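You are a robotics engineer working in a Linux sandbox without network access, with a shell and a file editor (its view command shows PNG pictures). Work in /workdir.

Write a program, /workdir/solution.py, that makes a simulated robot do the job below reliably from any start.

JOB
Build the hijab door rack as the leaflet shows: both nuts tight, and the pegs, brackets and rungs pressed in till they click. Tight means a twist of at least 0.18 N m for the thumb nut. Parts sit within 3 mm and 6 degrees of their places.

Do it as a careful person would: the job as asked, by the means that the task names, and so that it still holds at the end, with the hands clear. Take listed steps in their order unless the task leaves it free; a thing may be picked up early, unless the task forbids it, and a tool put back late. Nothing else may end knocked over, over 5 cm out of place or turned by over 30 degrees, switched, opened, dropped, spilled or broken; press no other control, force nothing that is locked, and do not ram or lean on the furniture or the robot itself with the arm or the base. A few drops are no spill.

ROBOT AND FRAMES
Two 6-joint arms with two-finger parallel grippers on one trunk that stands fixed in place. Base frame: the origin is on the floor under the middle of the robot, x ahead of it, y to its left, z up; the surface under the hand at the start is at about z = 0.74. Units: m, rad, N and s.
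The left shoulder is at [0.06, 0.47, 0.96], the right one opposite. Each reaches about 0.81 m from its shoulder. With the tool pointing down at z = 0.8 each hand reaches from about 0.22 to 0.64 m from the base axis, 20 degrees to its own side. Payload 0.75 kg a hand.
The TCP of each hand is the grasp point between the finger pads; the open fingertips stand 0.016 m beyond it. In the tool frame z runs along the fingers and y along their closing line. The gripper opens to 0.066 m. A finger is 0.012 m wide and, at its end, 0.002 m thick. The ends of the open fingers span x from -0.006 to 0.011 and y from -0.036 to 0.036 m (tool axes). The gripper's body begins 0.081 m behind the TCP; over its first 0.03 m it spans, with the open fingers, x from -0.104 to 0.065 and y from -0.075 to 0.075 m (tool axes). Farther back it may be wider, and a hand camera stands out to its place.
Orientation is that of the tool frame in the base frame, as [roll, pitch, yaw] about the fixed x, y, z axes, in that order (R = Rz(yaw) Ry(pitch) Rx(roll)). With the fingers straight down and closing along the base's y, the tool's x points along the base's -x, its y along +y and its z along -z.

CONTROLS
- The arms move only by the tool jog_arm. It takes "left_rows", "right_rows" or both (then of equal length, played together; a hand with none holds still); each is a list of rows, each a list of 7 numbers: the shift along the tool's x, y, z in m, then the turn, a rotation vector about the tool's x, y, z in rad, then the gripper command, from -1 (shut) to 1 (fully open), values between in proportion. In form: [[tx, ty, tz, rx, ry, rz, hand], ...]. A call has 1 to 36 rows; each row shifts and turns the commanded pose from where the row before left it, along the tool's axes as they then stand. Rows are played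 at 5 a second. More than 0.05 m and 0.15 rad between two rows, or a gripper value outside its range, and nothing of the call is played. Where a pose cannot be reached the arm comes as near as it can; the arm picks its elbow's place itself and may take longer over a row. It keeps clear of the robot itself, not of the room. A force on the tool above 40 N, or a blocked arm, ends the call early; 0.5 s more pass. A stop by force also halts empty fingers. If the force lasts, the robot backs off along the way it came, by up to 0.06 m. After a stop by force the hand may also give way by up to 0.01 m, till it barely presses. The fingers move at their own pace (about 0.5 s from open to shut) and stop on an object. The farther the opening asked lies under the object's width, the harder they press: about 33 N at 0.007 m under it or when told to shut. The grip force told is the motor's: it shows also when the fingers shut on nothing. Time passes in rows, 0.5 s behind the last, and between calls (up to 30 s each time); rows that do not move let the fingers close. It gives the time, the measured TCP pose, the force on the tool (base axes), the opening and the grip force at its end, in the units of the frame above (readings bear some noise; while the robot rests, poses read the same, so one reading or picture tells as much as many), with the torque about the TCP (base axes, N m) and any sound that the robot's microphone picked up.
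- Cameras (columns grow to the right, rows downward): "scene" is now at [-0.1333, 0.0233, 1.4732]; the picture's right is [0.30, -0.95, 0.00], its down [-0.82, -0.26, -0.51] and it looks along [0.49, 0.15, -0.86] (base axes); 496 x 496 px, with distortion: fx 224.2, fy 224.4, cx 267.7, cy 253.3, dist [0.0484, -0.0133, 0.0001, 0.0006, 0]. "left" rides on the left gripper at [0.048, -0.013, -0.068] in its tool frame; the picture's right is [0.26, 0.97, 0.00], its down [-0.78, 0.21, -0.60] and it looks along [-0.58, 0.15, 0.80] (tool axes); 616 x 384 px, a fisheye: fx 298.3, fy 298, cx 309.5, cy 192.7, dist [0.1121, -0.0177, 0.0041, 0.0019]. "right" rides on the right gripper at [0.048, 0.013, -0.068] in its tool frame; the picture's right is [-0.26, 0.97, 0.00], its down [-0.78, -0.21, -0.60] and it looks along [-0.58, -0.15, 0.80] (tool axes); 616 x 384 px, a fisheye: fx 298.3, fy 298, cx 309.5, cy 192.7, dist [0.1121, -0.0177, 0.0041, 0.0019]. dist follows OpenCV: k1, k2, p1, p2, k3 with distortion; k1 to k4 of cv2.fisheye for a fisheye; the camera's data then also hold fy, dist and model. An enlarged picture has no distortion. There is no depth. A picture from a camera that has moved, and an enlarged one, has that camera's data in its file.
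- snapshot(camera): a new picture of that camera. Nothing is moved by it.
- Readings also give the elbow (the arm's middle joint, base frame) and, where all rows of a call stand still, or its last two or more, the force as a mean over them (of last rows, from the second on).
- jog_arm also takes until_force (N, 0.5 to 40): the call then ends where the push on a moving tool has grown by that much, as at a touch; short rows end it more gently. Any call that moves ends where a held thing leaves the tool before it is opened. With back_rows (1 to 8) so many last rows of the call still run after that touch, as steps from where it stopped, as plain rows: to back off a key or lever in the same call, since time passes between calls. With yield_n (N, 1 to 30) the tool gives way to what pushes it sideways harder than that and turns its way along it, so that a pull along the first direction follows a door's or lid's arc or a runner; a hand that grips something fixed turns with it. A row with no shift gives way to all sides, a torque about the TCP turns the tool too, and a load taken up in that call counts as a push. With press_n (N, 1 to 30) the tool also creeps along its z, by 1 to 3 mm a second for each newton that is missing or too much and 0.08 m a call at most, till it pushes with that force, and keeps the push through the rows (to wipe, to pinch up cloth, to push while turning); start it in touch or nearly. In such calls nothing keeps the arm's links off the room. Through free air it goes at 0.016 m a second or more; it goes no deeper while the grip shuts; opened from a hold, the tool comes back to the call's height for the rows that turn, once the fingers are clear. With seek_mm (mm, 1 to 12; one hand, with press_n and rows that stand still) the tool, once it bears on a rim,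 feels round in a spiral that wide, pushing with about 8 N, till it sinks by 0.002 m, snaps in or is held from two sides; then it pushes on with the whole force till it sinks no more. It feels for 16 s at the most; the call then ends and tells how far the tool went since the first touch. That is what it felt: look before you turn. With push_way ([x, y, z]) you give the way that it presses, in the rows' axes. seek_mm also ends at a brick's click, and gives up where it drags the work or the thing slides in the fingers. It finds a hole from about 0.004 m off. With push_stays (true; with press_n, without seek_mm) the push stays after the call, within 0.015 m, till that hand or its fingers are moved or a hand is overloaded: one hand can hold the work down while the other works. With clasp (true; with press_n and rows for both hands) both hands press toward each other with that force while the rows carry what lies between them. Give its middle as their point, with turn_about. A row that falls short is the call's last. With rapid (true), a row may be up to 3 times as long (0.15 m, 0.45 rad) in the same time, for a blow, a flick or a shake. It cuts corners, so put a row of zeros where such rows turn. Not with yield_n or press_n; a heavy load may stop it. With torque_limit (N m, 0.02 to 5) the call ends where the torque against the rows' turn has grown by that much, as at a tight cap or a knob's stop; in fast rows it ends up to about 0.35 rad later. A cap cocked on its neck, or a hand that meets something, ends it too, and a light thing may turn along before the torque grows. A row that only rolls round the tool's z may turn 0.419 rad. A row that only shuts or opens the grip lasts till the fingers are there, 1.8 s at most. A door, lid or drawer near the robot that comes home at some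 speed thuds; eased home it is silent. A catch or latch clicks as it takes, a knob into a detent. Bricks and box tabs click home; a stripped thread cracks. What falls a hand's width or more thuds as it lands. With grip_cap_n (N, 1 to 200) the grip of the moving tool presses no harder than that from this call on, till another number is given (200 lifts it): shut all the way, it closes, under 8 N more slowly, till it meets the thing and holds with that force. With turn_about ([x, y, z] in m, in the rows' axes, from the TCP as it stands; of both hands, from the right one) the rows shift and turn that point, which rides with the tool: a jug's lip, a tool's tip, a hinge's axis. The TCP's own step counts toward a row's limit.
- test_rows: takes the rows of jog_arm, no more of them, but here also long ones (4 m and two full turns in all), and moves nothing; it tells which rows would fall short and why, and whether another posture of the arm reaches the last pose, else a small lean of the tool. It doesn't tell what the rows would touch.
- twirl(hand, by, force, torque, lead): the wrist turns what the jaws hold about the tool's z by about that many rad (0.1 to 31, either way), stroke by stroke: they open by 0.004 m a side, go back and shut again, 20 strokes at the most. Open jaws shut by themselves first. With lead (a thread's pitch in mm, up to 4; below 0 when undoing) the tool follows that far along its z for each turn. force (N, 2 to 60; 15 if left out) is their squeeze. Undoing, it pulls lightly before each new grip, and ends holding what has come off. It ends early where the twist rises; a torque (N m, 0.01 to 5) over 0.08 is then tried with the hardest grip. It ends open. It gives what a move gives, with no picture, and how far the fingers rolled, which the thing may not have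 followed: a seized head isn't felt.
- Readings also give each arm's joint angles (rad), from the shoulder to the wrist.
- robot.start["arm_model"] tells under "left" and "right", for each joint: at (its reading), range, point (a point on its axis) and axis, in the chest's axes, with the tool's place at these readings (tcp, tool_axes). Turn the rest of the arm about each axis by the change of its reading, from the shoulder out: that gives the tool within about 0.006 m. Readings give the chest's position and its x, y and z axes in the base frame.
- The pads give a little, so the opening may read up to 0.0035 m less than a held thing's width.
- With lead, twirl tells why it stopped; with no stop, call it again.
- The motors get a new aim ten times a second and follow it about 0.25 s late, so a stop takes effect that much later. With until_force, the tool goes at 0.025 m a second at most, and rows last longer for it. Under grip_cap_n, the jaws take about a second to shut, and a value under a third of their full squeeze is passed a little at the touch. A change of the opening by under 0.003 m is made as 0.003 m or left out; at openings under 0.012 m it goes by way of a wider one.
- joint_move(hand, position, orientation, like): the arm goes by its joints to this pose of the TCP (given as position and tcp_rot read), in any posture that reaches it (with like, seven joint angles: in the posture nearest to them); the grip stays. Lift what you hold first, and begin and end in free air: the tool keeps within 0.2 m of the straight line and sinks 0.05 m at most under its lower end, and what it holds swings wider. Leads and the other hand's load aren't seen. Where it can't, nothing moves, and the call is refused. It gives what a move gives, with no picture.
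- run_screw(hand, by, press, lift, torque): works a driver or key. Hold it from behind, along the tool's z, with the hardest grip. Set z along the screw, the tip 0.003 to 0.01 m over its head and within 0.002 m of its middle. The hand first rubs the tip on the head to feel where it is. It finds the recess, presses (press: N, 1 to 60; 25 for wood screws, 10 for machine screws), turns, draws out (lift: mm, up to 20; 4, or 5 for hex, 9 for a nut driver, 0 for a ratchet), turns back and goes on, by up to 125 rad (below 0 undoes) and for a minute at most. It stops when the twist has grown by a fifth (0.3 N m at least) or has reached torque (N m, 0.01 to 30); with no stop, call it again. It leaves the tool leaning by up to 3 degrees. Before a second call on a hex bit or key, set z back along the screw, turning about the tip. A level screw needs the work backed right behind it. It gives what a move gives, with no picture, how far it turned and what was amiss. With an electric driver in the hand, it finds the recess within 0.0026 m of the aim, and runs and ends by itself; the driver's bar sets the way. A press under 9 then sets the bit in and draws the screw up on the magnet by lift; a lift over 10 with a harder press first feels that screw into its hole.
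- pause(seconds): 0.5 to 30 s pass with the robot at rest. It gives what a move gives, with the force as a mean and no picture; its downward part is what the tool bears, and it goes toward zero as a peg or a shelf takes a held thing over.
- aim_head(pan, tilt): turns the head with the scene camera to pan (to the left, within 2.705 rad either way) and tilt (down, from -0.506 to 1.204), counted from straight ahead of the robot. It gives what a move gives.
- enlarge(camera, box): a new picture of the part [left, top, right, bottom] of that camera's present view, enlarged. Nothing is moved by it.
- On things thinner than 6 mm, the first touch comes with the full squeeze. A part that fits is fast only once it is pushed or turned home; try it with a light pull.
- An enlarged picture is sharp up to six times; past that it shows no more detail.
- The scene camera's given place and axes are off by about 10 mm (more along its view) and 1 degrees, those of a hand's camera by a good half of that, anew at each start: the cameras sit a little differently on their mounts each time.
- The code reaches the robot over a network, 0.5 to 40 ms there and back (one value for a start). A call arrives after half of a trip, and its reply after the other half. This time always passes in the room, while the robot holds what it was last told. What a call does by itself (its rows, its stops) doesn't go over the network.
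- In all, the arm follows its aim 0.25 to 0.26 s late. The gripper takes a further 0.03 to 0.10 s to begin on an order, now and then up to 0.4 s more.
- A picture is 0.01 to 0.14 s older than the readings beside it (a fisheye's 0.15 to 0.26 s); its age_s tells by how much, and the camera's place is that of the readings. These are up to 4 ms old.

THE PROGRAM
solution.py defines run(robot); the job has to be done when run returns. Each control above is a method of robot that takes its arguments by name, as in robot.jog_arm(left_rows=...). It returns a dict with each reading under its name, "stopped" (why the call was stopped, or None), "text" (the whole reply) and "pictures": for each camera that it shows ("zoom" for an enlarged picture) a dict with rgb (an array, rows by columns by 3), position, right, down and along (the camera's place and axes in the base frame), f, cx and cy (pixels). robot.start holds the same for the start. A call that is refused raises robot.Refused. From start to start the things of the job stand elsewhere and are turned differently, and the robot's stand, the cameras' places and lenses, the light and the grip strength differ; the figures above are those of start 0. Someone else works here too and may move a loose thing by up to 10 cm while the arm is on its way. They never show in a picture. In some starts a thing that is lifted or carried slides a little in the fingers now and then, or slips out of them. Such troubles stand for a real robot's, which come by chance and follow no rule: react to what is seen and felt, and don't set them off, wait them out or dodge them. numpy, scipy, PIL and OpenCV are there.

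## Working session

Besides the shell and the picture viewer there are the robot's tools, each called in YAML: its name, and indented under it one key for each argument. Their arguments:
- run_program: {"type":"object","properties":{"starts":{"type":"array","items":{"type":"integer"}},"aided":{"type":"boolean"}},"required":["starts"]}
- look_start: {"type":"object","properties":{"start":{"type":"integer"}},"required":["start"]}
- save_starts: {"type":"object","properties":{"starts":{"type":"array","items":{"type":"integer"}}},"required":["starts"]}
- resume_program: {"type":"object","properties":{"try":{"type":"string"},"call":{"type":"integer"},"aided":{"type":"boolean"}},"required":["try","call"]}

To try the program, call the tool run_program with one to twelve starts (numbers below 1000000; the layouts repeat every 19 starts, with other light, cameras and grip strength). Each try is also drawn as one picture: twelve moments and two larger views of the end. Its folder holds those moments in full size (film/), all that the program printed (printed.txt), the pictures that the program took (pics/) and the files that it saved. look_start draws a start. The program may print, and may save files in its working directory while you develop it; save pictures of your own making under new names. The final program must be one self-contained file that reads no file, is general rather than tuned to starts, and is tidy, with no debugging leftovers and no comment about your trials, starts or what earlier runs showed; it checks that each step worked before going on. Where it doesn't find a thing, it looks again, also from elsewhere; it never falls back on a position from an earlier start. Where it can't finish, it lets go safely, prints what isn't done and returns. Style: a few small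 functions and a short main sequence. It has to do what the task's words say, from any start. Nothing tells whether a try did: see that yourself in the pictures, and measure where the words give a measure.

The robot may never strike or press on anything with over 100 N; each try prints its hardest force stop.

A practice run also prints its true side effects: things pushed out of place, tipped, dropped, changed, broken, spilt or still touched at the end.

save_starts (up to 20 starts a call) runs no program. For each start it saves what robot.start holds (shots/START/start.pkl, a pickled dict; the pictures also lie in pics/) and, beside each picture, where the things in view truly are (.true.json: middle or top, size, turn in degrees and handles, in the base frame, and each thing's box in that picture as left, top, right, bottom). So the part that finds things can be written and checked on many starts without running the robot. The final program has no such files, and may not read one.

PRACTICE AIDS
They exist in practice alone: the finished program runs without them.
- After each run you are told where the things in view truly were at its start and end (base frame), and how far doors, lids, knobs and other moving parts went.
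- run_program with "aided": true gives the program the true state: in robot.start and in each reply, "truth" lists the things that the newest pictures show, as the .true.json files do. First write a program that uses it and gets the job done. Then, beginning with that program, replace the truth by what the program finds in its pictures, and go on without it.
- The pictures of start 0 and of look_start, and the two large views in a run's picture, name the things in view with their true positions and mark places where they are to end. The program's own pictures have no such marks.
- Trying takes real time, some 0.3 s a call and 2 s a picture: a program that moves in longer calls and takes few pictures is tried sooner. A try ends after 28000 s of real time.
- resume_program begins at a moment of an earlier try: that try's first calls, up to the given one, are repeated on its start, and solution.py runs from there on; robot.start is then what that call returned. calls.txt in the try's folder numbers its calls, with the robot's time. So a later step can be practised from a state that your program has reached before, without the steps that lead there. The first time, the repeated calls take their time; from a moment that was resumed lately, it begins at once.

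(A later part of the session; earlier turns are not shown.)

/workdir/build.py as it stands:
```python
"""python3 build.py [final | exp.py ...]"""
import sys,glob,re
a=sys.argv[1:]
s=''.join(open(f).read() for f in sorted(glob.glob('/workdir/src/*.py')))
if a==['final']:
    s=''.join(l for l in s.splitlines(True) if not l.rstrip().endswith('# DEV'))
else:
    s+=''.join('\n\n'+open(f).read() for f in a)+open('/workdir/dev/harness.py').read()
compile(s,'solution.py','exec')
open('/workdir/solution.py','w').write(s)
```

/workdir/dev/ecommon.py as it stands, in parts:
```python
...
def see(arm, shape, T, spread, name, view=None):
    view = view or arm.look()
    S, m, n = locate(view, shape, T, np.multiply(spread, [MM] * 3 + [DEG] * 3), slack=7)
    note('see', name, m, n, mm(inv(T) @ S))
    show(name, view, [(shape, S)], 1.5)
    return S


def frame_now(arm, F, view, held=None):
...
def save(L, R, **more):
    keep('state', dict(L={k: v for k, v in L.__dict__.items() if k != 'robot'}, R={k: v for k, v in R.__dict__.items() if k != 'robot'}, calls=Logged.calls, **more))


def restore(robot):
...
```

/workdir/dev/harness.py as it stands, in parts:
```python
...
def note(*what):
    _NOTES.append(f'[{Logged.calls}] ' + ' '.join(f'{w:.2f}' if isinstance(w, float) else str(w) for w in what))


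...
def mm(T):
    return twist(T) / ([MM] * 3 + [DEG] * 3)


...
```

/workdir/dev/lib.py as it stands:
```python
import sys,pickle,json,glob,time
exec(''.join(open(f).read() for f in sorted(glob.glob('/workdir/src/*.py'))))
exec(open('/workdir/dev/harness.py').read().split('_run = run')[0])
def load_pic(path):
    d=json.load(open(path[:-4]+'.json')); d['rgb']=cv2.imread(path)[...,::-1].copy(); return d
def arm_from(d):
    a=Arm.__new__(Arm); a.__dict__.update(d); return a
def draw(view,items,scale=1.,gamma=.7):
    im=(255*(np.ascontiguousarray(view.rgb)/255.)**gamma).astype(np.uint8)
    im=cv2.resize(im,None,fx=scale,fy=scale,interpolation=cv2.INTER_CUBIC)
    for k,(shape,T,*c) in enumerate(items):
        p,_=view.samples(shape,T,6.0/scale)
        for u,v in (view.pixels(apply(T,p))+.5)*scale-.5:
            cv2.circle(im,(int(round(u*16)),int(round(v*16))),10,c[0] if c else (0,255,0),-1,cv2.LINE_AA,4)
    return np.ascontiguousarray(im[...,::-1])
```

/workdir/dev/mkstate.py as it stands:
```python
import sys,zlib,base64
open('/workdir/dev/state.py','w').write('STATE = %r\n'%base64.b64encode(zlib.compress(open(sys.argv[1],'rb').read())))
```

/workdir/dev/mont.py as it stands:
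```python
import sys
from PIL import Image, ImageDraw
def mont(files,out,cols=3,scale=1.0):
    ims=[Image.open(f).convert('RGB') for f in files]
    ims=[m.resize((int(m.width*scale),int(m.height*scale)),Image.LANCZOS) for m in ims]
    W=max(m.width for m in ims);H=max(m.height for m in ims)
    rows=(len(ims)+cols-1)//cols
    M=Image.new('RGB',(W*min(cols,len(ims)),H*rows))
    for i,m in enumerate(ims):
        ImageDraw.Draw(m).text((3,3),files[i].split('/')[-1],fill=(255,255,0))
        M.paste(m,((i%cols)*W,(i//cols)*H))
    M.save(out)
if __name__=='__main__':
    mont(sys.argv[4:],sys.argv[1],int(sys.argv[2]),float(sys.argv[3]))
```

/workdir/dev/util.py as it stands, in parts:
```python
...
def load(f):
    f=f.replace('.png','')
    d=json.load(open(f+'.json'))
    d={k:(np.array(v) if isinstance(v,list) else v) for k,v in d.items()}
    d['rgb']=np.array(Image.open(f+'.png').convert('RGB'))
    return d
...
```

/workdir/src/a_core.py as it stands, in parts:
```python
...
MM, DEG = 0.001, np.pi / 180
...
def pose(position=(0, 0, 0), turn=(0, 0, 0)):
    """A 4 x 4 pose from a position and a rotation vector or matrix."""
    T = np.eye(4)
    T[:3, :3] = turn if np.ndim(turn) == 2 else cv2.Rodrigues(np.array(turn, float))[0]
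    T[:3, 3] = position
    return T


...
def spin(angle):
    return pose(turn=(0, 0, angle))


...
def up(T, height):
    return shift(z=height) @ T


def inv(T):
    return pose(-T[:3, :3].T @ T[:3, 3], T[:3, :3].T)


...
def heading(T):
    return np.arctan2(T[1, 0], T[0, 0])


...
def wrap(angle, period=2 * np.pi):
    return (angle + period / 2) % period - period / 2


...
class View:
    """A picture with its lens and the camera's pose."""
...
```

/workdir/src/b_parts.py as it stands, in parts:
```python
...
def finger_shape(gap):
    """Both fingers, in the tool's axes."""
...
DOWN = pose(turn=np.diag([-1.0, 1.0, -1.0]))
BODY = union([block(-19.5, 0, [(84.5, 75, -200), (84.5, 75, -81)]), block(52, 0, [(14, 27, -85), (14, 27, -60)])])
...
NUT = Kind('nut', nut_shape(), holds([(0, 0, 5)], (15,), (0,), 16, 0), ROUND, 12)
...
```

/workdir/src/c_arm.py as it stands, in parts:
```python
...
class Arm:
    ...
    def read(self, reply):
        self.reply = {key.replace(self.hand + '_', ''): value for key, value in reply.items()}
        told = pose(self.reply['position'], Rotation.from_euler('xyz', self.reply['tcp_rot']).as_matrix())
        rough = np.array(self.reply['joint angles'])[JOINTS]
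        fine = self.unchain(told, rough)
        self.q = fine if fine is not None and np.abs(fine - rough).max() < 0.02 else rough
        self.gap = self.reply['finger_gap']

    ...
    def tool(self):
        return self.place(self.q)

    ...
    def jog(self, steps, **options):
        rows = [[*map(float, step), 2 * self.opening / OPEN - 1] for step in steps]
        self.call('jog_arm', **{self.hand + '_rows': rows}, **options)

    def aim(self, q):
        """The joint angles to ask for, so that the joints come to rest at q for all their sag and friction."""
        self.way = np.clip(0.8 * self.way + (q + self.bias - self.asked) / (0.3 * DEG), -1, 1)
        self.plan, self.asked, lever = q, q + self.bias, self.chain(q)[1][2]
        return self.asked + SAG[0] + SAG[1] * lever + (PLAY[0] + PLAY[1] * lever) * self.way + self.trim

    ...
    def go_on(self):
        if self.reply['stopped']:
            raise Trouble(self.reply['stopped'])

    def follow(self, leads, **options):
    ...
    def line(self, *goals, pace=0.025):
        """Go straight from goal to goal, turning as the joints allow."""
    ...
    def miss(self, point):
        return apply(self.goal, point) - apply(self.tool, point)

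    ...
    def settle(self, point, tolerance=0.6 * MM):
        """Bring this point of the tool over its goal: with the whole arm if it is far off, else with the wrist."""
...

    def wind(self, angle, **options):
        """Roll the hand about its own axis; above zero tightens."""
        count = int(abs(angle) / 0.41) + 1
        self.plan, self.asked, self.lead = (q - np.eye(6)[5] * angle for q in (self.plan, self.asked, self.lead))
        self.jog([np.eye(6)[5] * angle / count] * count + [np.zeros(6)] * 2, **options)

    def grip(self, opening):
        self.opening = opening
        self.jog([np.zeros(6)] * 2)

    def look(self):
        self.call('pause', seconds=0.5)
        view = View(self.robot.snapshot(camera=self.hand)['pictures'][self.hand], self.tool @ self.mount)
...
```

```bash
cd /workdir && grep -vE "settle|sight|learn|mount|see |frame " runs/027_start0/notes.txt | cut -c1-150 | tail -n 42; ls runs/027_start0/v*nut* | tr '\n' ' '
```

```text
[101] wound [0.06, 0.19, 0.1] -2.59 -2.60 24.80
[104] nut [-0.5  -0.38  5.6   0.27  0.24 -7.31] in tool [  -1.43   -0.5    15.27 -168.66  -58.47   -0.95]
[107]   >> jog_arm stopped in row 2 (left hand): the held thing left the tool; the commanded pose is now the measured one ['stopped in row 2 (left han
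[107] gripped 24.50 0.40 [-6.44  3.07 -0.39]
[108] wound [0.04, 0.03, 0.07] 0.01 24.10 0.00 [-3.86  8.01 -0.61] 111.70
[109] wound [0.01, 0.06, 0.09] 0.00 24.10 0.10 [-7.3   4.99 -0.59] 114.00
[112] nut [ 6.37 -0.05  8.25 -0.16 -0.09  7.04] in tool [  -3.87   -5.54   21.99 -175.22  -36.43   -0.85]
[114] gripped 24.10 0.10 [-7.57  3.74 -1.08]
[115] wound [0.01, 0.05, 0.08] -0.00 24.10 0.10 [-7.42  3.42 -0.87] 123.40
[116] wound [-0.01, -0.07, 0.09] 0.00 24.10 0.10 [-5.72  3.   -0.58] 125.70
[119] nut [10.55  0.36  4.83  0.64  1.4  16.17] in tool [   0.08   -5.23   24.75 -176.55  -22.47   -2.12]
[121] gripped 24.10 0.10 [-5.04  4.47 -0.89]
[122] wound [-0.01, -0.04, 0.04] -0.00 24.10 0.10 [-5.42  4.93 -1.01] 135.10
[123] wound [0.01, -0.02, 0.08] 0.00 24.10 0.10 [-7.15  4.49 -0.89] 137.40
[126] nut [13.55 -2.22  2.96 -0.16  0.48 15.06] in tool [   0.11   -5.19   26.64 -177.28  -24.14   -1.37]
[129] gripped 24.10 0.10 [-5.9   3.51  2.65]
[130] wound [-0.03, 0.05, 0.11] 0.00 24.10 0.00 [-4.73  2.87  3.18] 147.50
[131] wound [-0.01, 0.08, 0.08] -0.00 24.10 0.00 [-4.88  2.42  3.28] 149.80
[134] nut [10.93  0.99  5.56  1.56 -1.01  3.66] in tool [  -6.21   -9.2    17.6  -172.8   -41.29    2.5 ]
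[136] gripped 24.10 0.00 [-5.12  2.46  3.38]
[137] wound [-0.05, -0.01, 0.08] -0.00 24.10 0.00 [-4.7   1.92  3.36] 159.20
[138] wound [-0.01, 0.02, 0.1] -0.00 24.10 0.00 [-5.07  1.63  3.57] 161.50
[141] nut [ 5.33 -2.62  3.03  2.53 -2.19  4.98] in tool [  -9.56   -9.01   19.13 -172.52  -39.31    4.55]
[143] gripped 24.10 0.20 [-6.45  2.75  3.87]
[144] wound [0.03, -0.02, 0.03] -0.01 24.10 0.00 [-3.86  2.37  3.84] 170.90
[145] wound [0.04, -0.03, 0.05] -0.00 24.10 0.10 [-4.95  1.84  3.77] 173.20
[148] nut [-2.66 -5.76  1.09  2.41 -2.64  1.92] in tool [ -11.26  -10.76   17.76 -171.32  -43.7     4.97]
[150] gripped 24.10 0.10 [-5.22  1.41  4.6 ]
[151] wound [0.06, 0.01, 0.03] -0.01 24.10 0.00 [-4.07  1.82  4.56] 182.60
[152] wound [0.04, 0.08, 0.05] -0.01 24.10 0.00 [-4.74  1.65  4.57] 184.90
[155] nut [ -5.59 -10.53  -3.12   3.17  -3.44   6.26] in tool [ -12.91  -10.2    18.58 -172.15  -36.78    7.38]
[157] gripped 24.10 0.20 [-5.01  1.78  4.57]
[158] wound [-0.04, 0.04, 0.06] -0.00 24.10 0.00 [-3.94  1.29  4.68] 194.30
[159] wound [0.01, -0.01, 0.06] 0.00 24.10 0.00 [-5.82  0.96  4.8 ] 196.60
[162] nut [ -7.28 -11.86  -5.4    5.37  -6.24   0.73] in tool [ -15.91  -10.06   19.   -168.46  -44.56   11.87]
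[164] gripped 24.10 0.00 [-4.24  1.26  4.88]
[165] wound [-0.05, -0.08, 0.1] 0.01 24.10 0.20 [-3.63  0.75  4.89] 206.00
[166] wound [-0.05, -0.04, 0.07] 0.01 24.10 0.00 [-5.49  0.69  4.79] 208.30
[169] nut [ -8.43 -12.18  -6.78   7.09  -5.54  -4.38] in tool [ -16.67  -10.05   19.73 -164.29  -52.08   11.59]
runs/027_start0/v0104_nut_on.jpg runs/027_start0/v0112_nut_on.jpg runs/027_start0/v0119_nut_on.jpg runs/027_start0/v0126_nut_on.jpg runs/027_start0/v0134_nut_on.jpg runs/027_start0/v0141_nut_on.jpg runs/027_start0/v0148_nut_on.jpg runs/027_start0/v0155_nut_on.jpg runs/027_start0/v0162_nut_on.jpg runs/027_start0/v0169_nut_on.jpg 
```

```bash
cd /workdir && python3 dev/mont.py /tmp/m.jpg 3 0.5 runs/027_start0/v0104_nut_on.jpg runs/027_start0/v0112_nut_on.jpg runs/027_start0/v0119_nut_on.jpg; python3 - <<'E'
import pickle
log=pickle.load(open('/workdir/runs/027_start0/log.pkl','rb'))
for c,n,a,r in log:
    if c in (101,102,105,106,107,108): print(c,n,len(a['left_rows']),[round(x,4) for x in a['left_rows'][0]],r['left_position'],r['left_joint angles'],r['left_finger_gap'],r['left_contact_force'])
E
```

```text
101 jog_arm 9 [0.0, 0.0, 0.0, 0.0, 0.0, 0.3969, -1.0] [0.4853, 0.3685, 0.7802] [0.246, 0.567, 0.0, 1.738, -0.035, 0.82, -2.592] 0.0248 [-0.1, 0.5, 4.1]
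102 jog_arm 2 [0.0, 0.0, 0.0, 0.0, 0.0, 0.0, 0.1515] [0.485, 0.368, 0.78] [0.246, 0.567, 0.0, 1.738, -0.031, 0.82, -2.599] 0.0378 [0.9, -1.3, 2.0]
105 jog_arm 1 [0.0082, 0.005, -0.0139, -0.0092, 0.0179, -0.002, 0.1515] [0.4872, 0.3678, 0.7839] [0.246, 0.569, 0.0, 1.719, -0.031, 0.846, -2.599] 0.0378 [-1.5, 0.4, -0.1]
106 jog_arm 15 [-0.0, -0.0, -0.0, -0.0, -0.0, -0.4028, 0.1515] [0.4887, 0.367, 0.7855] [0.246, 0.567, 0.0, 1.716, -0.031, 0.848, 2.627] 0.0378 [-0.5, -0.2, -1.5]
107 jog_arm 2 [0.0, 0.0, 0.0, 0.0, 0.0, 0.0, -0.2576] [0.4896, 0.3652, 0.786] [0.25, 0.567, 0.0, 1.712, -0.03, 0.846, 2.632] 0.0245 [0.1, -2.0, -2.0]
108 jog_arm 9 [0.0, 0.0, 0.0, 0.0, 0.0, 0.374, -0.2576] [0.4874, 0.3603, 0.7862] [0.262, 0.567, 0.0, 1.712, -0.03, 0.853, 0.024] 0.0241 [-1.8, -2.1, 1.5]
```

View /tmp/m.jpg

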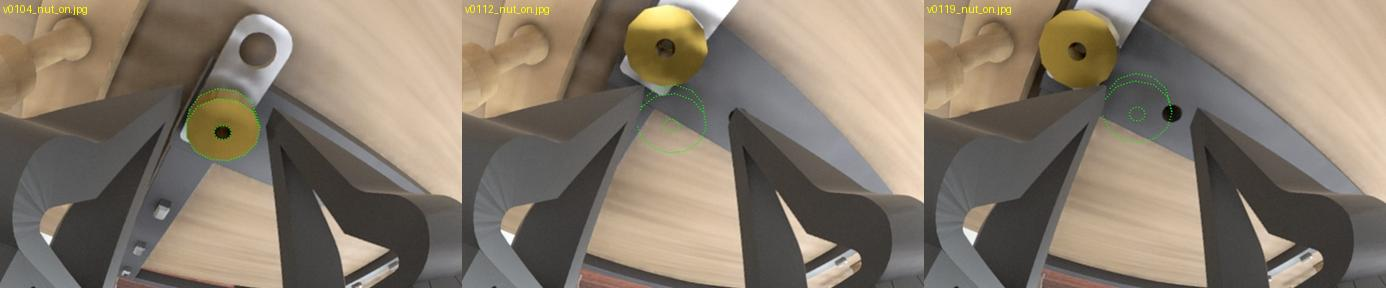

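```bash
cd /workdir && python3 - <<'E'
s=open('src/c_arm.py').read()
s=s.replace('''    def wind(self, angle, **options):''','''    def relax(self):
        """Take off the extra that the last move needed against friction, lest the joints creep on."""
        self.way = np.zeros(6)
        self.follow([self.aim(self.plan)])

    def wind(self, angle, **options):''')
s=s.replace('''[np.zeros(6)] * 2, **options)

    def grip''','''[np.zeros(6)] * 2, **options)
        self.go_on()

    def grip''')
s=s.replace('''        self.jog([np.zeros(6)] * 2)

    def look''','''        self.jog([np.zeros(6)] * 2)
        self.go_on()

    def look''')
open('src/c_arm.py','w').write(s)
E
cat > dev/e12.py <<'E'
def run(robot):
    d = restore(robot)
    L, R, F, H, rel = d['L'], d['R'], d['F'], d['H'], d['rel']
    AX = np.array([0, 0, .016])
    L.relax()
    L.wind(L.plan[5] + 2.6)
    note('wound', L.reply['ft_torque'], L.q[5], L.plan[5], L.gap / MM)
    N = up(F @ rel, .0055)
    for k in range(9):
        L.grip(.042)
        L.wind(-300 * DEG)
        view = L.look()
        F = frame_now(L, F, view)
        N = see(L, NUT.shape, pose(N[:3, 3] - [0, 0, .0005], L.tool[:3, :3] @ inv(NUT.grips[0])[:3, :3]), (1, 1, 1, 1, 1, 10), 'nut_on', view)
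        note('nut', mm(inv(F @ rel) @ N), 'in tool', mm(inv(L.tool) @ N @ NUT.grips[0]))
        turn = wrap(heading(N @ NUT.grips[0]) - heading(L.goal), 30 * DEG)
        T = pose([*N[:2, 3], (F @ rel)[2, 3] + .016 + max(.004, N[2, 3] - (F @ rel)[2, 3] + .0025)], (spin(heading(L.goal) + turn + np.pi) @ DOWN)[:3, :3])
        L.line(T)
        L.relax()
        L.settle(AX, MM)
        L.grip(.023)
        note('gripped', L.gap / MM, L.reply['grip_force'], L.miss(AX) / MM)
        for j in range(2):
            L.wind(150 * DEG)
            note('wound', L.reply['ft_torque'], L.q[5] - L.plan[5], L.gap / MM, L.reply['grip_force'], L.miss(AX) / MM, L.reply['time_s'])
        save(L, R, F=F, H=H, rel=rel, N=N)
E
python3 build.py dev/state.py dev/ecommon.py dev/e12.py
```

```text
(no output)
```

resume_program:
  try: "026_start0"
  call: 100

```text
start 0: the program ran to its end; ended at 208 s after 83 calls; force stops 0; side effects: rack nut1 is still touched; picture: runs/028_start0/film.png
truly, at the start (base frame, m): rack frame middle [0.501, 0.216, 0.755], turned -87.0 degrees; hanging plate middle [0.499, 0.559, 0.755], turned -85.0 degrees; hanging plate middle [0.596, 0.568, 0.755], turned -85.0 degrees; rung bracket middle [0.448, -0.211, 0.761], turned -89.0 degrees; rung bracket middle [0.359, -0.174, 0.761], turned -100.0 degrees; rung bracket middle [0.494, -0.184, 0.761], turned -83.0 degrees; rung bracket middle [0.483, -0.146, 0.761], turned -86.0 degrees; rung bracket middle [0.612, -0.178, 0.761], turned -90.0 degrees; rung bracket middle [0.554, -0.183, 0.761], turned -98.0 degrees; rung middle [0.455, -0.009, 0.759], turned 1.0 degrees; rung middle [0.456, -0.057, 0.759], turned 1.0 degrees; rung middle [0.456, -0.105, 0.759], turned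 1.0 degrees; scarf peg middle [0.379, 0.457, 0.773], turned 82.0 degrees; scarf peg middle [0.432, 0.45, 0.773], turned 82.0 degrees; scarf peg middle [0.486, 0.442, 0.773], turned 82.0 degrees; scarf peg middle [0.539, 0.435, 0.773], turned 82.0 degrees
truly, at the end (base frame, m): rack frame middle [0.348, 0.219, 0.755], turned -93.0 degrees; hanging plate middle [0.482, 0.363, 0.756], turned -91.0 degrees; hanging plate middle [0.596, 0.568, 0.755], turned -85.0 degrees; rung bracket middle [0.448, -0.211, 0.761], turned -89.0 degrees; rung bracket middle [0.359, -0.174, 0.761], turned -100.0 degrees; rung bracket middle [0.494, -0.184, 0.761], turned -83.0 degrees; rung bracket middle [0.483, -0.146, 0.761], turned -86.0 degrees; rung bracket middle [0.612, -0.178, 0.761], turned -90.0 degrees; rung bracket middle [0.554, -0.183, 0.761], turned -98.0 degrees; rung middle [0.455, -0.009, 0.759], turned 1.0 degrees; rung middle [0.456, -0.057, 0.759], turned 1.0 degrees; rung middle [0.456, -0.105, 0.759], turned 1.0 degrees; scarf peg middle [0.379, 0.457, 0.773], turned 82.0 degrees; scarf peg middle [0.432, 0.45, 0.773], turned 82.0 degrees; scarf peg middle [0.486, 0.442, 0.773], turned 82.0 degrees; scarf peg middle [0.539, 0.435, 0.773], turned 82.0 degrees
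w 8 (left hand): the held thing left the tool; the commanded pose is now the measured one
```

```bash
cd /workdir && grep -vE "settle|sight|learn|mount|see |frame " runs/028_start0/notes.txt | cut -c1-150 | tail -n 42
```

```text
[106] nut [ -0.5    0.26   5.65   0.06  -0.69 143.06] in tool [-1.37  0.74 -4.23  0.96 -0.99 -8.05]
[110] gripped 26.20 16.30 [ 1.91 -1.39  1.33]
[111] wound [0.1, -0.12, 0.04] -0.00 26.20 15.60 [ 3.77 -0.66  1.01] 113.80
[112] wound [-0.04, -0.05, 0.09] 0.00 25.90 15.80 [ 2.79 -0.56  1.  ] 116.20
[116] nut [ -0.68   0.23   4.8    0.9    0.2  140.9 ] in tool [-0.76 -1.48 -1.82 -0.16 -0.69  1.38]
[124] gripped 26.90 19.20 [-0.73  0.87 -0.95]
[125] wound [-0.05, 0.11, 0.15] 0.01 26.90 19.70 [ 0.56  0.74 -0.85] 130.60
[126] wound [-0.01, -0.14, 0.05] -0.00 26.90 19.80 [-0.24  0.35 -0.86] 132.90
[130] nut [ -0.78   0.27   3.73   0.61   0.08 141.09] in tool [-0.97 -0.04 -0.37 -0.26 -0.49 -0.88]
[133] gripped 25.90 12.50 [ 0.52  0.13 -2.03]
[134] wound [-0.05, -0.13, 0.05] 0.01 25.50 11.00 [-0.83  0.94 -2.22] 143.80
[135] wound [-0.06, -0.17, 0.06] 0.00 25.50 10.90 [-0.24  0.81 -1.74] 146.10
[139] nut [ -0.78   0.37   2.98   1.03  -0.79 146.31] in tool [-0.5   0.25  0.02  0.44 -0.8  -5.99]
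[146] gripped 26.20 12.70 [-0.79  0.3   0.88]
[147] wound [-0.08, -0.03, 0.07] 0.00 25.90 12.50 [0.03 0.44 1.06] 160.10
[148] wound [0.04, 0.08, 0.15] -0.00 25.90 11.80 [ 0.01 -0.06  1.46] 162.50
[152] nut [ -0.66   0.06   2.15   0.09   0.55 145.14] in tool [-0.06  0.38 -4.18 -0.35 -0.19  0.59]
[160] gripped 26.90 19.60 [0.53 0.09 1.87]
[161] wound [-0.18, -0.06, 0.12] 0.00 26.90 19.60 [0.5  0.61 1.85] 177.00
[162] wound [0.14, 0.0, 0.07] -0.00 26.90 19.80 [0.22 0.56 2.36] 179.30
[166] nut [ -0.78   0.19   1.15   0.82   0.15 145.59] in tool [ 0.78 -1.73 -3.37  0.24 -0.56 -0.73]
[172] gripped 26.20 15.80 [ 0.3  -0.87  0.08]
[173] wound [-0.21, -0.08, 0.12] 0.01 25.50 13.60 [ 0.03 -0.31  0.18] 192.40
[174] wound [0.01, 0.15, 0.11] 0.01 25.20 13.40 [-0.78 -0.03  0.78] 194.80
[178] nut [ -0.89   0.22   0.12   1.04   0.25 152.35] in tool [ 0.97 -0.24 -1.51 -0.44 -0.51 -7.5 ]
[181] gripped 25.90 14.70 [ 0.24 -0.42  0.09]
[182] wound [0.08, -0.04, 0.07] -0.00 25.90 15.00 [0.48 0.03 0.28] 205.80
[183]   >> jog_arm stopped in row 8 (left hand): the held thing left the tool; the commanded pose is now the measured one ['stopped in row 8 (left han
[183] Traceback (most recent call last):
  File "solution.py", line 997, in run
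    _run(robot)
    ~~~~^^^^^^^
  File "solution.py", line 925, in run
    L.wind(150 * DEG)
    ~~~~~~^^^^^^^^^^^
  File "solution.py", line 630, in wind
    self.go_on()
    ~~~~~~~~~~^^
  File "solution.py", line 541, in go_on
    raise Trouble(self.reply['stopped'])
<run_path>.Trouble: stopped in row 8 (left hand): the held thing left the tool; the commanded pose is now the measured one
```

```bash
cd /workdir && python3 dev/mkstate.py runs/028_start0/k0174_state.pkl
cat > dev/e12.py <<'E'
def run(robot):
    d = restore(robot)
    L, R, F, H, rel, N = d['L'], d['R'], d['F'], d['H'], d['rel'], d['N']
    AX = np.array([0, 0, .016])
    for k in range(1):
        L.grip(.042)
        L.wind(-300 * DEG)
        view = L.look()
        F = frame_now(L, F, view)
        N = see(L, NUT.shape, pose(N[:3, 3] - [0, 0, .0005], L.tool[:3, :3] @ inv(NUT.grips[0])[:3, :3]), (1, 1, 1, 1, 1, 10), 'nut_on', view)
        note('nut', mm(inv(F @ rel) @ N), 'in tool', mm(inv(L.tool) @ N @ NUT.grips[0]))
        turn = wrap(heading(N @ NUT.grips[0]) - heading(L.goal), 30 * DEG)
        T = pose([*N[:2, 3], (F @ rel)[2, 3] + .016 + max(.004, N[2, 3] - (F @ rel)[2, 3] + .0025)], (spin(heading(L.goal) + turn + np.pi) @ DOWN)[:3, :3])
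        L.line(T)
        L.relax()
        L.settle(AX, MM)
        L.grip(0)
        note('gripped', L.gap / MM, L.reply['grip_force'], L.miss(AX) / MM)
        L.wind(140 * DEG)
        save(L, R, F=F, H=H, rel=rel, N=N)
        for j in range(30):
            L.wind(5 * DEG)
            note('wound', L.reply['ft_torque'], L.reply['contact_force'], (L.q[5] - L.plan[5]) / DEG, L.gap / MM, L.reply['grip_force'], L.miss(AX) / MM)
            if L.reply['ft_torque'][2] > .45:
                break
        view = L.look()
        F = frame_now(L, F, view)
E
python3 build.py dev/state.py dev/ecommon.py dev/e12.py
```

```text
(no output)
```

resume_program:
  try: "028_start0"
  call: 74

```text
start 0: the program ran to its end; ended at 123 s after 46 calls; force stops 0; side effects: none; picture: runs/029_start0/film.png
truly, at the start (base frame, m): rack frame middle [0.501, 0.216, 0.755], turned -87.0 degrees; hanging plate middle [0.499, 0.559, 0.755], turned -85.0 degrees; hanging plate middle [0.596, 0.568, 0.755], turned -85.0 degrees; rung bracket middle [0.448, -0.211, 0.761], turned -89.0 degrees; rung bracket middle [0.359, -0.174, 0.761], turned -100.0 degrees; rung bracket middle [0.494, -0.184, 0.761], turned -83.0 degrees; rung bracket middle [0.483, -0.146, 0.761], turned -86.0 degrees; rung bracket middle [0.612, -0.178, 0.761], turned -90.0 degrees; rung bracket middle [0.554, -0.183, 0.761], turned -98.0 degrees; rung middle [0.455, -0.009, 0.759], turned 1.0 degrees; rung middle [0.456, -0.057, 0.759], turned 1.0 degrees; rung middle [0.456, -0.105, 0.759], turned 1.0 degrees; scarf peg middle [0.379, 0.457, 0.773], turned 82.0 degrees; scarf peg middle [0.432, 0.45, 0.773], turned 82.0 degrees; scarf peg middle [0.486, 0.442, 0.773], turned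 82.0 degrees; scarf peg middle [0.539, 0.435, 0.773], turned 82.0 degrees
truly, at the end (base frame, m): rack frame middle [0.363, 0.222, 0.755], turned -92.0 degrees; hanging plate middle [0.495, 0.368, 0.756], turned -90.0 degrees; hanging plate middle [0.596, 0.568, 0.755], turned -85.0 degrees; rung bracket middle [0.448, -0.211, 0.761], turned -89.0 degrees; rung bracket middle [0.359, -0.174, 0.761], turned -100.0 degrees; rung bracket middle [0.494, -0.184, 0.761], turned -83.0 degrees; rung bracket middle [0.483, -0.146, 0.761], turned -86.0 degrees; rung bracket middle [0.612, -0.178, 0.761], turned -90.0 degrees; rung bracket middle [0.554, -0.183, 0.761], turned -98.0 degrees; rung middle [0.455, -0.009, 0.759], turned 1.0 degrees; rung middle [0.456, -0.057, 0.759], turned 1.0 degrees; rung middle [0.456, -0.105, 0.759], turned 1.0 degrees; scarf peg middle [0.407, 0.462, 0.763], turned 100.0 degrees; scarf peg middle [0.432, 0.449, 0.773], turned 87.0 degrees; scarf peg middle [0.486, 0.442, 0.773], turned 82.0 degrees; scarf peg middle [0.593, 0.427, 0.773], turned 82.0 degrees
```

```bash
cd /workdir && tail -n 11 runs/028_start0/calls.txt | cut -c1-100
```

```text
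173 192.4 s jog_arm
174 194.8 s jog_arm
175 195.9 s jog_arm
176 199.4 s jog_arm
177 200.5 s pause
178 200.5 s snapshot
179 201.7 s jog_arm
180 202.4 s jog_arm
181 203.5 s jog_arm
182 205.8 s jog_arm
183 207.7 s jog_arm
```

resume_program:
  try: "028_start0"
  call: 174

```text
start 0: the program ran to its end; ended at 241 s after 40 calls; force stops 0; side effects: rack nut1 is still touched; picture: runs/030_start0/film.png
truly, at the start (base frame, m): rack frame middle [0.501, 0.216, 0.755], turned -87.0 degrees; hanging plate middle [0.499, 0.559, 0.755], turned -85.0 degrees; hanging plate middle [0.596, 0.568, 0.755], turned -85.0 degrees; rung bracket middle [0.448, -0.211, 0.761], turned -89.0 degrees; rung bracket middle [0.359, -0.174, 0.761], turned -100.0 degrees; rung bracket middle [0.494, -0.184, 0.761], turned -83.0 degrees; rung bracket middle [0.483, -0.146, 0.761], turned -86.0 degrees; rung bracket middle [0.612, -0.178, 0.761], turned -90.0 degrees; rung bracket middle [0.554, -0.183, 0.761], turned -98.0 degrees; rung middle [0.455, -0.009, 0.759], turned 1.0 degrees; rung middle [0.456, -0.057, 0.759], turned 1.0 degrees; rung middle [0.456, -0.105, 0.759], turned 1.0 degrees; scarf peg middle [0.379, 0.457, 0.773], turned 82.0 degrees; scarf peg middle [0.432, 0.45, 0.773], turned 82.0 degrees; scarf peg middle [0.486, 0.442, 0.773], turned 82.0 degrees; scarf peg middle [0.539, 0.435, 0.773], turned 82.0 degrees
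truly, at the end (base frame, m): rack frame middle [0.297, 0.312, 0.755], turned -124.0 degrees; hanging plate middle [0.487, 0.365, 0.756], turned -123.0 degrees; hanging plate middle [0.596, 0.568, 0.755], turned -85.0 degrees; rung bracket middle [0.448, -0.211, 0.761], turned -89.0 degrees; rung bracket middle [0.359, -0.174, 0.761], turned -100.0 degrees; rung bracket middle [0.494, -0.184, 0.761], turned -83.0 degrees; rung bracket middle [0.483, -0.146, 0.761], turned -86.0 degrees; rung bracket middle [0.612, -0.178, 0.761], turned -90.0 degrees; rung bracket middle [0.554, -0.183, 0.761], turned -98.0 degrees; rung middle [0.455, -0.009, 0.759], turned 1.0 degrees; rung middle [0.456, -0.057, 0.759], turned 1.0 degrees; rung middle [0.456, -0.105, 0.759], turned 1.0 degrees; scarf peg middle [0.388, 0.481, 0.773], turned 74.0 degrees; scarf peg middle [0.439, 0.466, 0.773], turned 75.0 degrees; scarf peg middle [0.491, 0.452, 0.773], turned 75.0 degrees; scarf peg middle [0.543, 0.437, 0.773], turned 75.0 degrees
```

```bash
cd /workdir && grep -vE "settle|sight|learn|mount|see " runs/030_start0/notes.txt | cut -c1-150 | tail -n 42
```

```text
[178] frame 0.69 471 [-0.81  0.93 -0.16 -0.01  0.03  0.  ]
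[178] nut [ -0.93   0.19   0.11   1.25   0.31 152.13] in tool [ 0.97 -0.24 -1.5  -0.49 -0.62 -7.28]
[181] gripped 25.90 32.50 [ 0.28 -0.41  0.1 ]
[183] wound [-0.05, 0.05, 0.07] [0.8, -0.4, -0.9] -0.00 25.20 33.10 [-0.04 -0.44  0.28]
[184] wound [-0.27, 0.02, 0.12] [-0.8, 0.0, 0.0] 0.64 25.20 33.10 [ 0.45 -0.9   0.6 ]
[185] wound [-0.17, 0.22, 0.16] [-0.6, 0.1, -0.5] 0.35 25.20 33.50 [ 0.22 -0.77  0.58]
[186] wound [0.15, -0.15, 0.07] [-0.8, -1.0, 0.3] -0.09 25.20 32.70 [ 0.23 -0.69  0.59]
[187] wound [0.1, -0.2, 0.05] [-1.2, -0.7, 1.2] -0.07 25.20 32.50 [ 0.36 -0.7   0.59]
[188] wound [0.1, -0.19, 0.09] [-2.3, 0.5, 0.0] 0.01 25.20 33.10 [ 0.78 -0.78  0.57]
[189] wound [0.07, -0.22, 0.07] [-1.1, 0.2, 0.1] -0.02 25.20 33.10 [ 0.6  -0.81  0.58]
[190] wound [0.13, -0.12, 0.09] [0.0, -0.5, 0.2] -0.01 24.80 32.60 [ 0.58 -0.81  0.58]
[191] wound [0.1, -0.25, 0.05] [-0.8, 0.0, -0.1] 0.20 24.80 33.10 [ 0.46 -0.74  0.68]
[192] wound [0.05, -0.23, 0.07] [-2.2, -0.2, -0.6] -0.01 24.80 32.60 [ 0.48 -0.73  0.67]
[193] wound [0.06, -0.27, 0.08] [-1.9, -0.2, -0.2] 0.19 24.80 32.60 [ 0.48 -0.69  0.69]
[194] wound [0.05, -0.26, 0.09] [-2.0, 0.8, 0.2] 0.25 24.80 33.10 [ 0.34 -0.68  0.68]
[195] wound [0.08, -0.09, 0.17] [0.7, -0.9, 0.1] 0.16 24.80 32.90 [ 0.35 -0.69  0.68]
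[196] wound [0.11, -0.2, 0.14] [0.7, -0.4, 1.2] 0.22 24.80 32.50 [ 0.36 -0.71  0.68]
[197] wound [0.07, -0.12, 0.2] [1.4, -1.2, 0.3] 0.45 24.80 33.20 [ 0.33 -0.59  0.67]
[198] wound [-0.13, -0.25, 0.28] [-1.2, 0.0, -0.7] 0.62 24.80 33.40 [ 0.35 -1.12  0.68]
[199] wound [-0.03, -0.16, 0.29] [-0.8, -0.9, 0.3] 0.07 24.80 33.50 [ 0.42 -0.76  0.66]
[200] wound [-0.02, 0.26, 0.23] [1.0, -0.4, 0.5] 0.65 25.20 33.30 [ 0.55 -1.43  0.68]
[201] wound [-0.07, -0.17, 0.31] [1.0, -0.5, -1.0] 0.54 25.20 33.10 [ 0.49 -0.68  0.65]
[202] wound [-0.06, 0.02, 0.28] [-1.5, -1.1, -0.2] 0.77 25.20 32.80 [ 0.31 -1.25  0.68]
[203] wound [-0.08, -0.26, 0.25] [-1.3, 0.2, -0.3] 0.40 25.20 33.00 [ 0.28 -0.91  0.66]
[204] wound [-0.14, -0.21, 0.25] [-3.8, 0.8, 0.7] 0.73 25.20 33.40 [ 0.31 -1.34  0.57]
[205] wound [-0.18, 0.03, 0.34] [1.3, -0.9, -0.5] 0.74 25.20 33.10 [-0.3  -0.78  0.87]
[206] wound [-0.12, -0.01, 0.45] [0.3, -0.9, -0.2] 1.02 25.20 33.10 [ 0.02 -0.56  0.86]
[207] wound [-0.07, 0.01, 0.42] [-0.8, -1.1, -0.5] 0.90 25.50 32.80 [-0.09 -0.55  0.86]
[208] wound [-0.12, -0.08, 0.44] [-2.1, -1.1, -0.3] 0.70 25.90 33.40 [ 0.22 -0.31  0.85]
[209] wound [-0.09, -0.05, 0.42] [0.1, -1.6, -1.1] 0.94 26.20 32.90 [-0.35 -0.36  0.86]
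[210] wound [-0.08, -0.04, 0.39] [-1.8, -1.2, -0.3] 1.09 26.20 33.50 [-0.04 -0.47  0.87]
[211] wound [0.01, 0.17, 0.09] [0.2, -0.4, 0.0] 0.01 26.20 33.40 [ 0.41 -0.86  0.67]
[212] wound [0.04, 0.03, 0.05] [1.2, 0.3, -0.8] -0.10 25.20 33.40 [-0.75 -1.22  0.49]
[214] frame 0.18 191 [ 0.24 -0.92 -0.49 -0.05 -0.02  0.02]
```

```bash
cd /workdir
cat > /tmp/n2.py <<'E'
exec(open('/workdir/dev/lib.py').read())
ims=[]
for f in sorted(glob.glob('/workdir/runs/020_start1/k*_gripper.pkl')):
    a,b=pickle.load(open(f,'rb'))
    pic,T=(a,b) if isinstance(a,dict) else (b,a)
    v=View(pic); print(np.round(T,2), v.camera[:3,3])
    ims.append(draw(v,[(BODY,T),(finger_shape(.066),T,(255,0,255))],1.4,.5))
cv2.imwrite('/tmp/m.jpg',np.hstack(ims))
E
python3 /tmp/n2.py
```

```text
[[-0.77 -0.01  0.64  0.25]
 [-0.    1.    0.01 -0.05]
 [-0.64  0.   -0.77  1.05]
 [ 0.    0.    0.    1.  ]] [-0.12  0.02  1.5 ]
[[ 0.   -1.    0.    0.25]
 [-0.76  0.    0.65 -0.05]
 [-0.65 -0.   -0.76  1.05]
 [ 0.    0.    0.    1.  ]] [-0.12  0.02  1.5 ]
```

View /tmp/m.jpg

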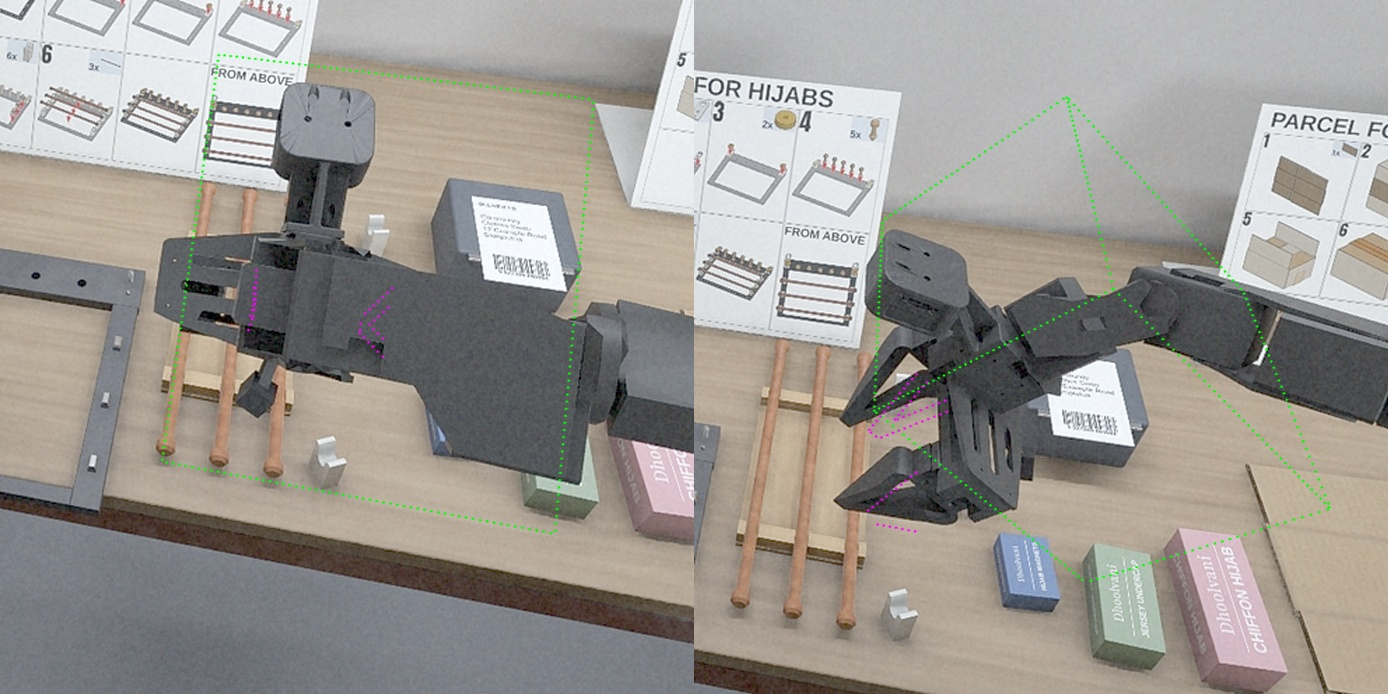

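```bash
cd /workdir && grep -E "settle|hover|lowered -1 " runs/026_start0/notes.txt | cut -c1-120 | tail -n 17; grep -E "settle|hover|lowered -1 " runs/025_start0/notes.txt | cut -c1-120 | sed -n 2,22p
```

```text
[55] settle [-0.95  0.06  2.06] [ 0.03 -1.27] [ 0.04 -0.35  0.16 -0.06  0.26  0.3 ]
[56] hover [ 0.11  1.04 16.15  0.07 -0.06 -0.21] [1.6, 0.2, -1.7] 22.70 58.60
[57] lowered -1 [ 0.57  2.86 16.17  0.48 -0.19 -0.2 ] [-1.8, 1.1, 4.4] 22.70 59.30
[73] settle [0.37 0.4  1.03] [0. 0.] [-0.08 -0.14 -0.16 -0.04  0.43  0.08]
[80] settle [0.77 0.73 1.55] [0. 0.] [-0.13 -0.05 -0.29  0.04  0.45 -0.22]
[81] settle [2.   0.56 2.36] [-0.25 -0.13] [-0.14 -0.2  -0.22  0.01  0.12 -0.25]
[82] settle [2.15 0.07 2.17] [-0.25 -0.13] [-0.13 -0.2  -0.17  0.14 -0.05  0.2 ]
[83] settle [0.18 0.23 2.16] [-0.41 -0.57] [-0.08 -0.19 -0.19  0.12  0.49  0.25]
[83] hover [-0.14 -0.25 11.84  0.1  -0.11 -0.4 ] [-0.9, -0.8, -1.6] 24.80 85.30
[84] lowered -1 [ 3.53  0.31 11.68  0.19 -0.97 -0.37] [-0.4, 0.0, 3.3] 24.80 86.10
[92] settle [-3.8  -1.33 -1.3 ] [-0.41 -0.57] [ 0.12  0.15  0.03  0.44  0.71 -0.01]
[93] settle [-0.33 -1.91  0.42] [-0.41 -0.57] [ 0.17 -0.04 -0.03  0.24  0.06  0.08]
[94] settle [ 2.45 -1.13  1.88] [ 0.13 -0.6 ] [ 0.19 -0.23 -0.04 -0.3  -0.43  0.19]
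[95] settle [1.63 0.43 2.43] [ 0.29 -1.17] [ 0.19 -0.31 -0.03 -0.77 -0.08  0.19]
[96] settle [-0.21  0.42  2.44] [ 0.07 -1.49] [ 0.14 -0.3  -0.04 -0.5   0.42  0.07]
[96] hover [ 0.29 -0.34 11.56 -0.37 -0.1   0.4 ] [-1.1, 1.1, 1.5] 24.80 96.00
[97] lowered -1 [ 3.12 -0.   10.38 -0.2  -0.76  0.37] [0.2, 0.2, 2.0] 24.80 96.80
[69] settle [-1.82  2.75  1.19] [0. 0.] [ 0.23  0.05 -0.26  0.17 -0.   -0.1 ]
[70] settle [-1.16  1.72  1.46] [0. 0.] [ 0.26 -0.12 -0.03 -0.25 -0.1   0.1 ]
[71] settle [-0.65  0.88  1.75] [ 0.5 -0.1] [ 0.22 -0.31  0.26 -0.38 -0.25  0.  ]
[72] settle [-0.09  0.31  1.03] [ 0.77 -0.15] [ 0.21 -0.28  0.31 -0.55 -0.33  0.07]
[72] hover [-0.32 -0.09  8.97  0.58 -0.11 -0.21] [-6.7, -7.8, 1.7] 25.20 80.50
[73] lowered -1 [ 0.27 -0.44  6.48  0.37 -0.23 -0.2 ] [-2.9, -7.2, 3.8] 25.20 81.20
[81] settle [ 2.06 -0.36  1.51] [ 0.77 -0.15] [ 0.12 -0.01 -0.41 -1.04  0.22  0.32]
[82] settle [ 0.07 -1.8   1.76] [ 0.36 -0.38] [ 0.1   0.01 -0.63 -0.96  1.12  0.41]
[83] settle [ 0.11 -1.81  1.86] [ 0.02 -0.11] [ 0.1   0.02 -0.67 -0.97  1.15  0.68]
[84] settle [ 0.13 -1.71  1.87] [-0.33  0.16] [ 0.03 -0.01 -0.57 -0.71  1.05  0.66]
[85] settle [1.08 1.68 3.  ] [-0.66  0.41] [ 0.02 -0.14 -0.22 -0.04 -0.12  0.7 ]
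[86] settle [0.72 1.74 2.81] [-0.54 -0.  ] [-0.   -0.18 -0.07  0.17 -0.22  0.59]
[87] hover [ 0.05 -0.37  7.86 -0.31 -0.07  0.36] [1.6, 1.4, 0.6] 25.20 92.90
[88] lowered -1 [ 0.31 -0.78  7.67 -0.3  -0.18  0.24] [-3.8, -6.4, 4.4] 25.20 93.60
[96] settle [-2.22  1.41  0.08] [-0.36 -0.37] [ 0.12  0.52 -1.12  0.11  1.09  0.59]
[97] settle [0.21 1.31 2.69] [ 0.27 -0.29] [ 0.1   0.25 -1.09 -0.36  0.92  0.43]
[98] settle [0.03 0.71 2.87] [ 0.47 -0.52] [ 0.14  0.14 -0.97 -0.58  0.96  0.58]
[99] settle [-0.36 -0.62  2.52] [ 0.59 -0.63] [ 0.13  0.2  -1.12 -0.83  1.45  0.64]
[100] settle [-0.36 -0.62  2.62] [ 0.54 -0.49] [ 0.13  0.19 -1.13 -0.83  1.46  0.64]
[101] settle [-0.31 -0.46  2.63] [ 0.48 -0.34] [ 0.13  0.11 -0.94 -0.75  1.23  0.57]
[101] hover [ 0.46 -0.32  7.37  0.03 -0.64 -0.21] [0.3, -1.0, 2.8] 25.20 104.70
```

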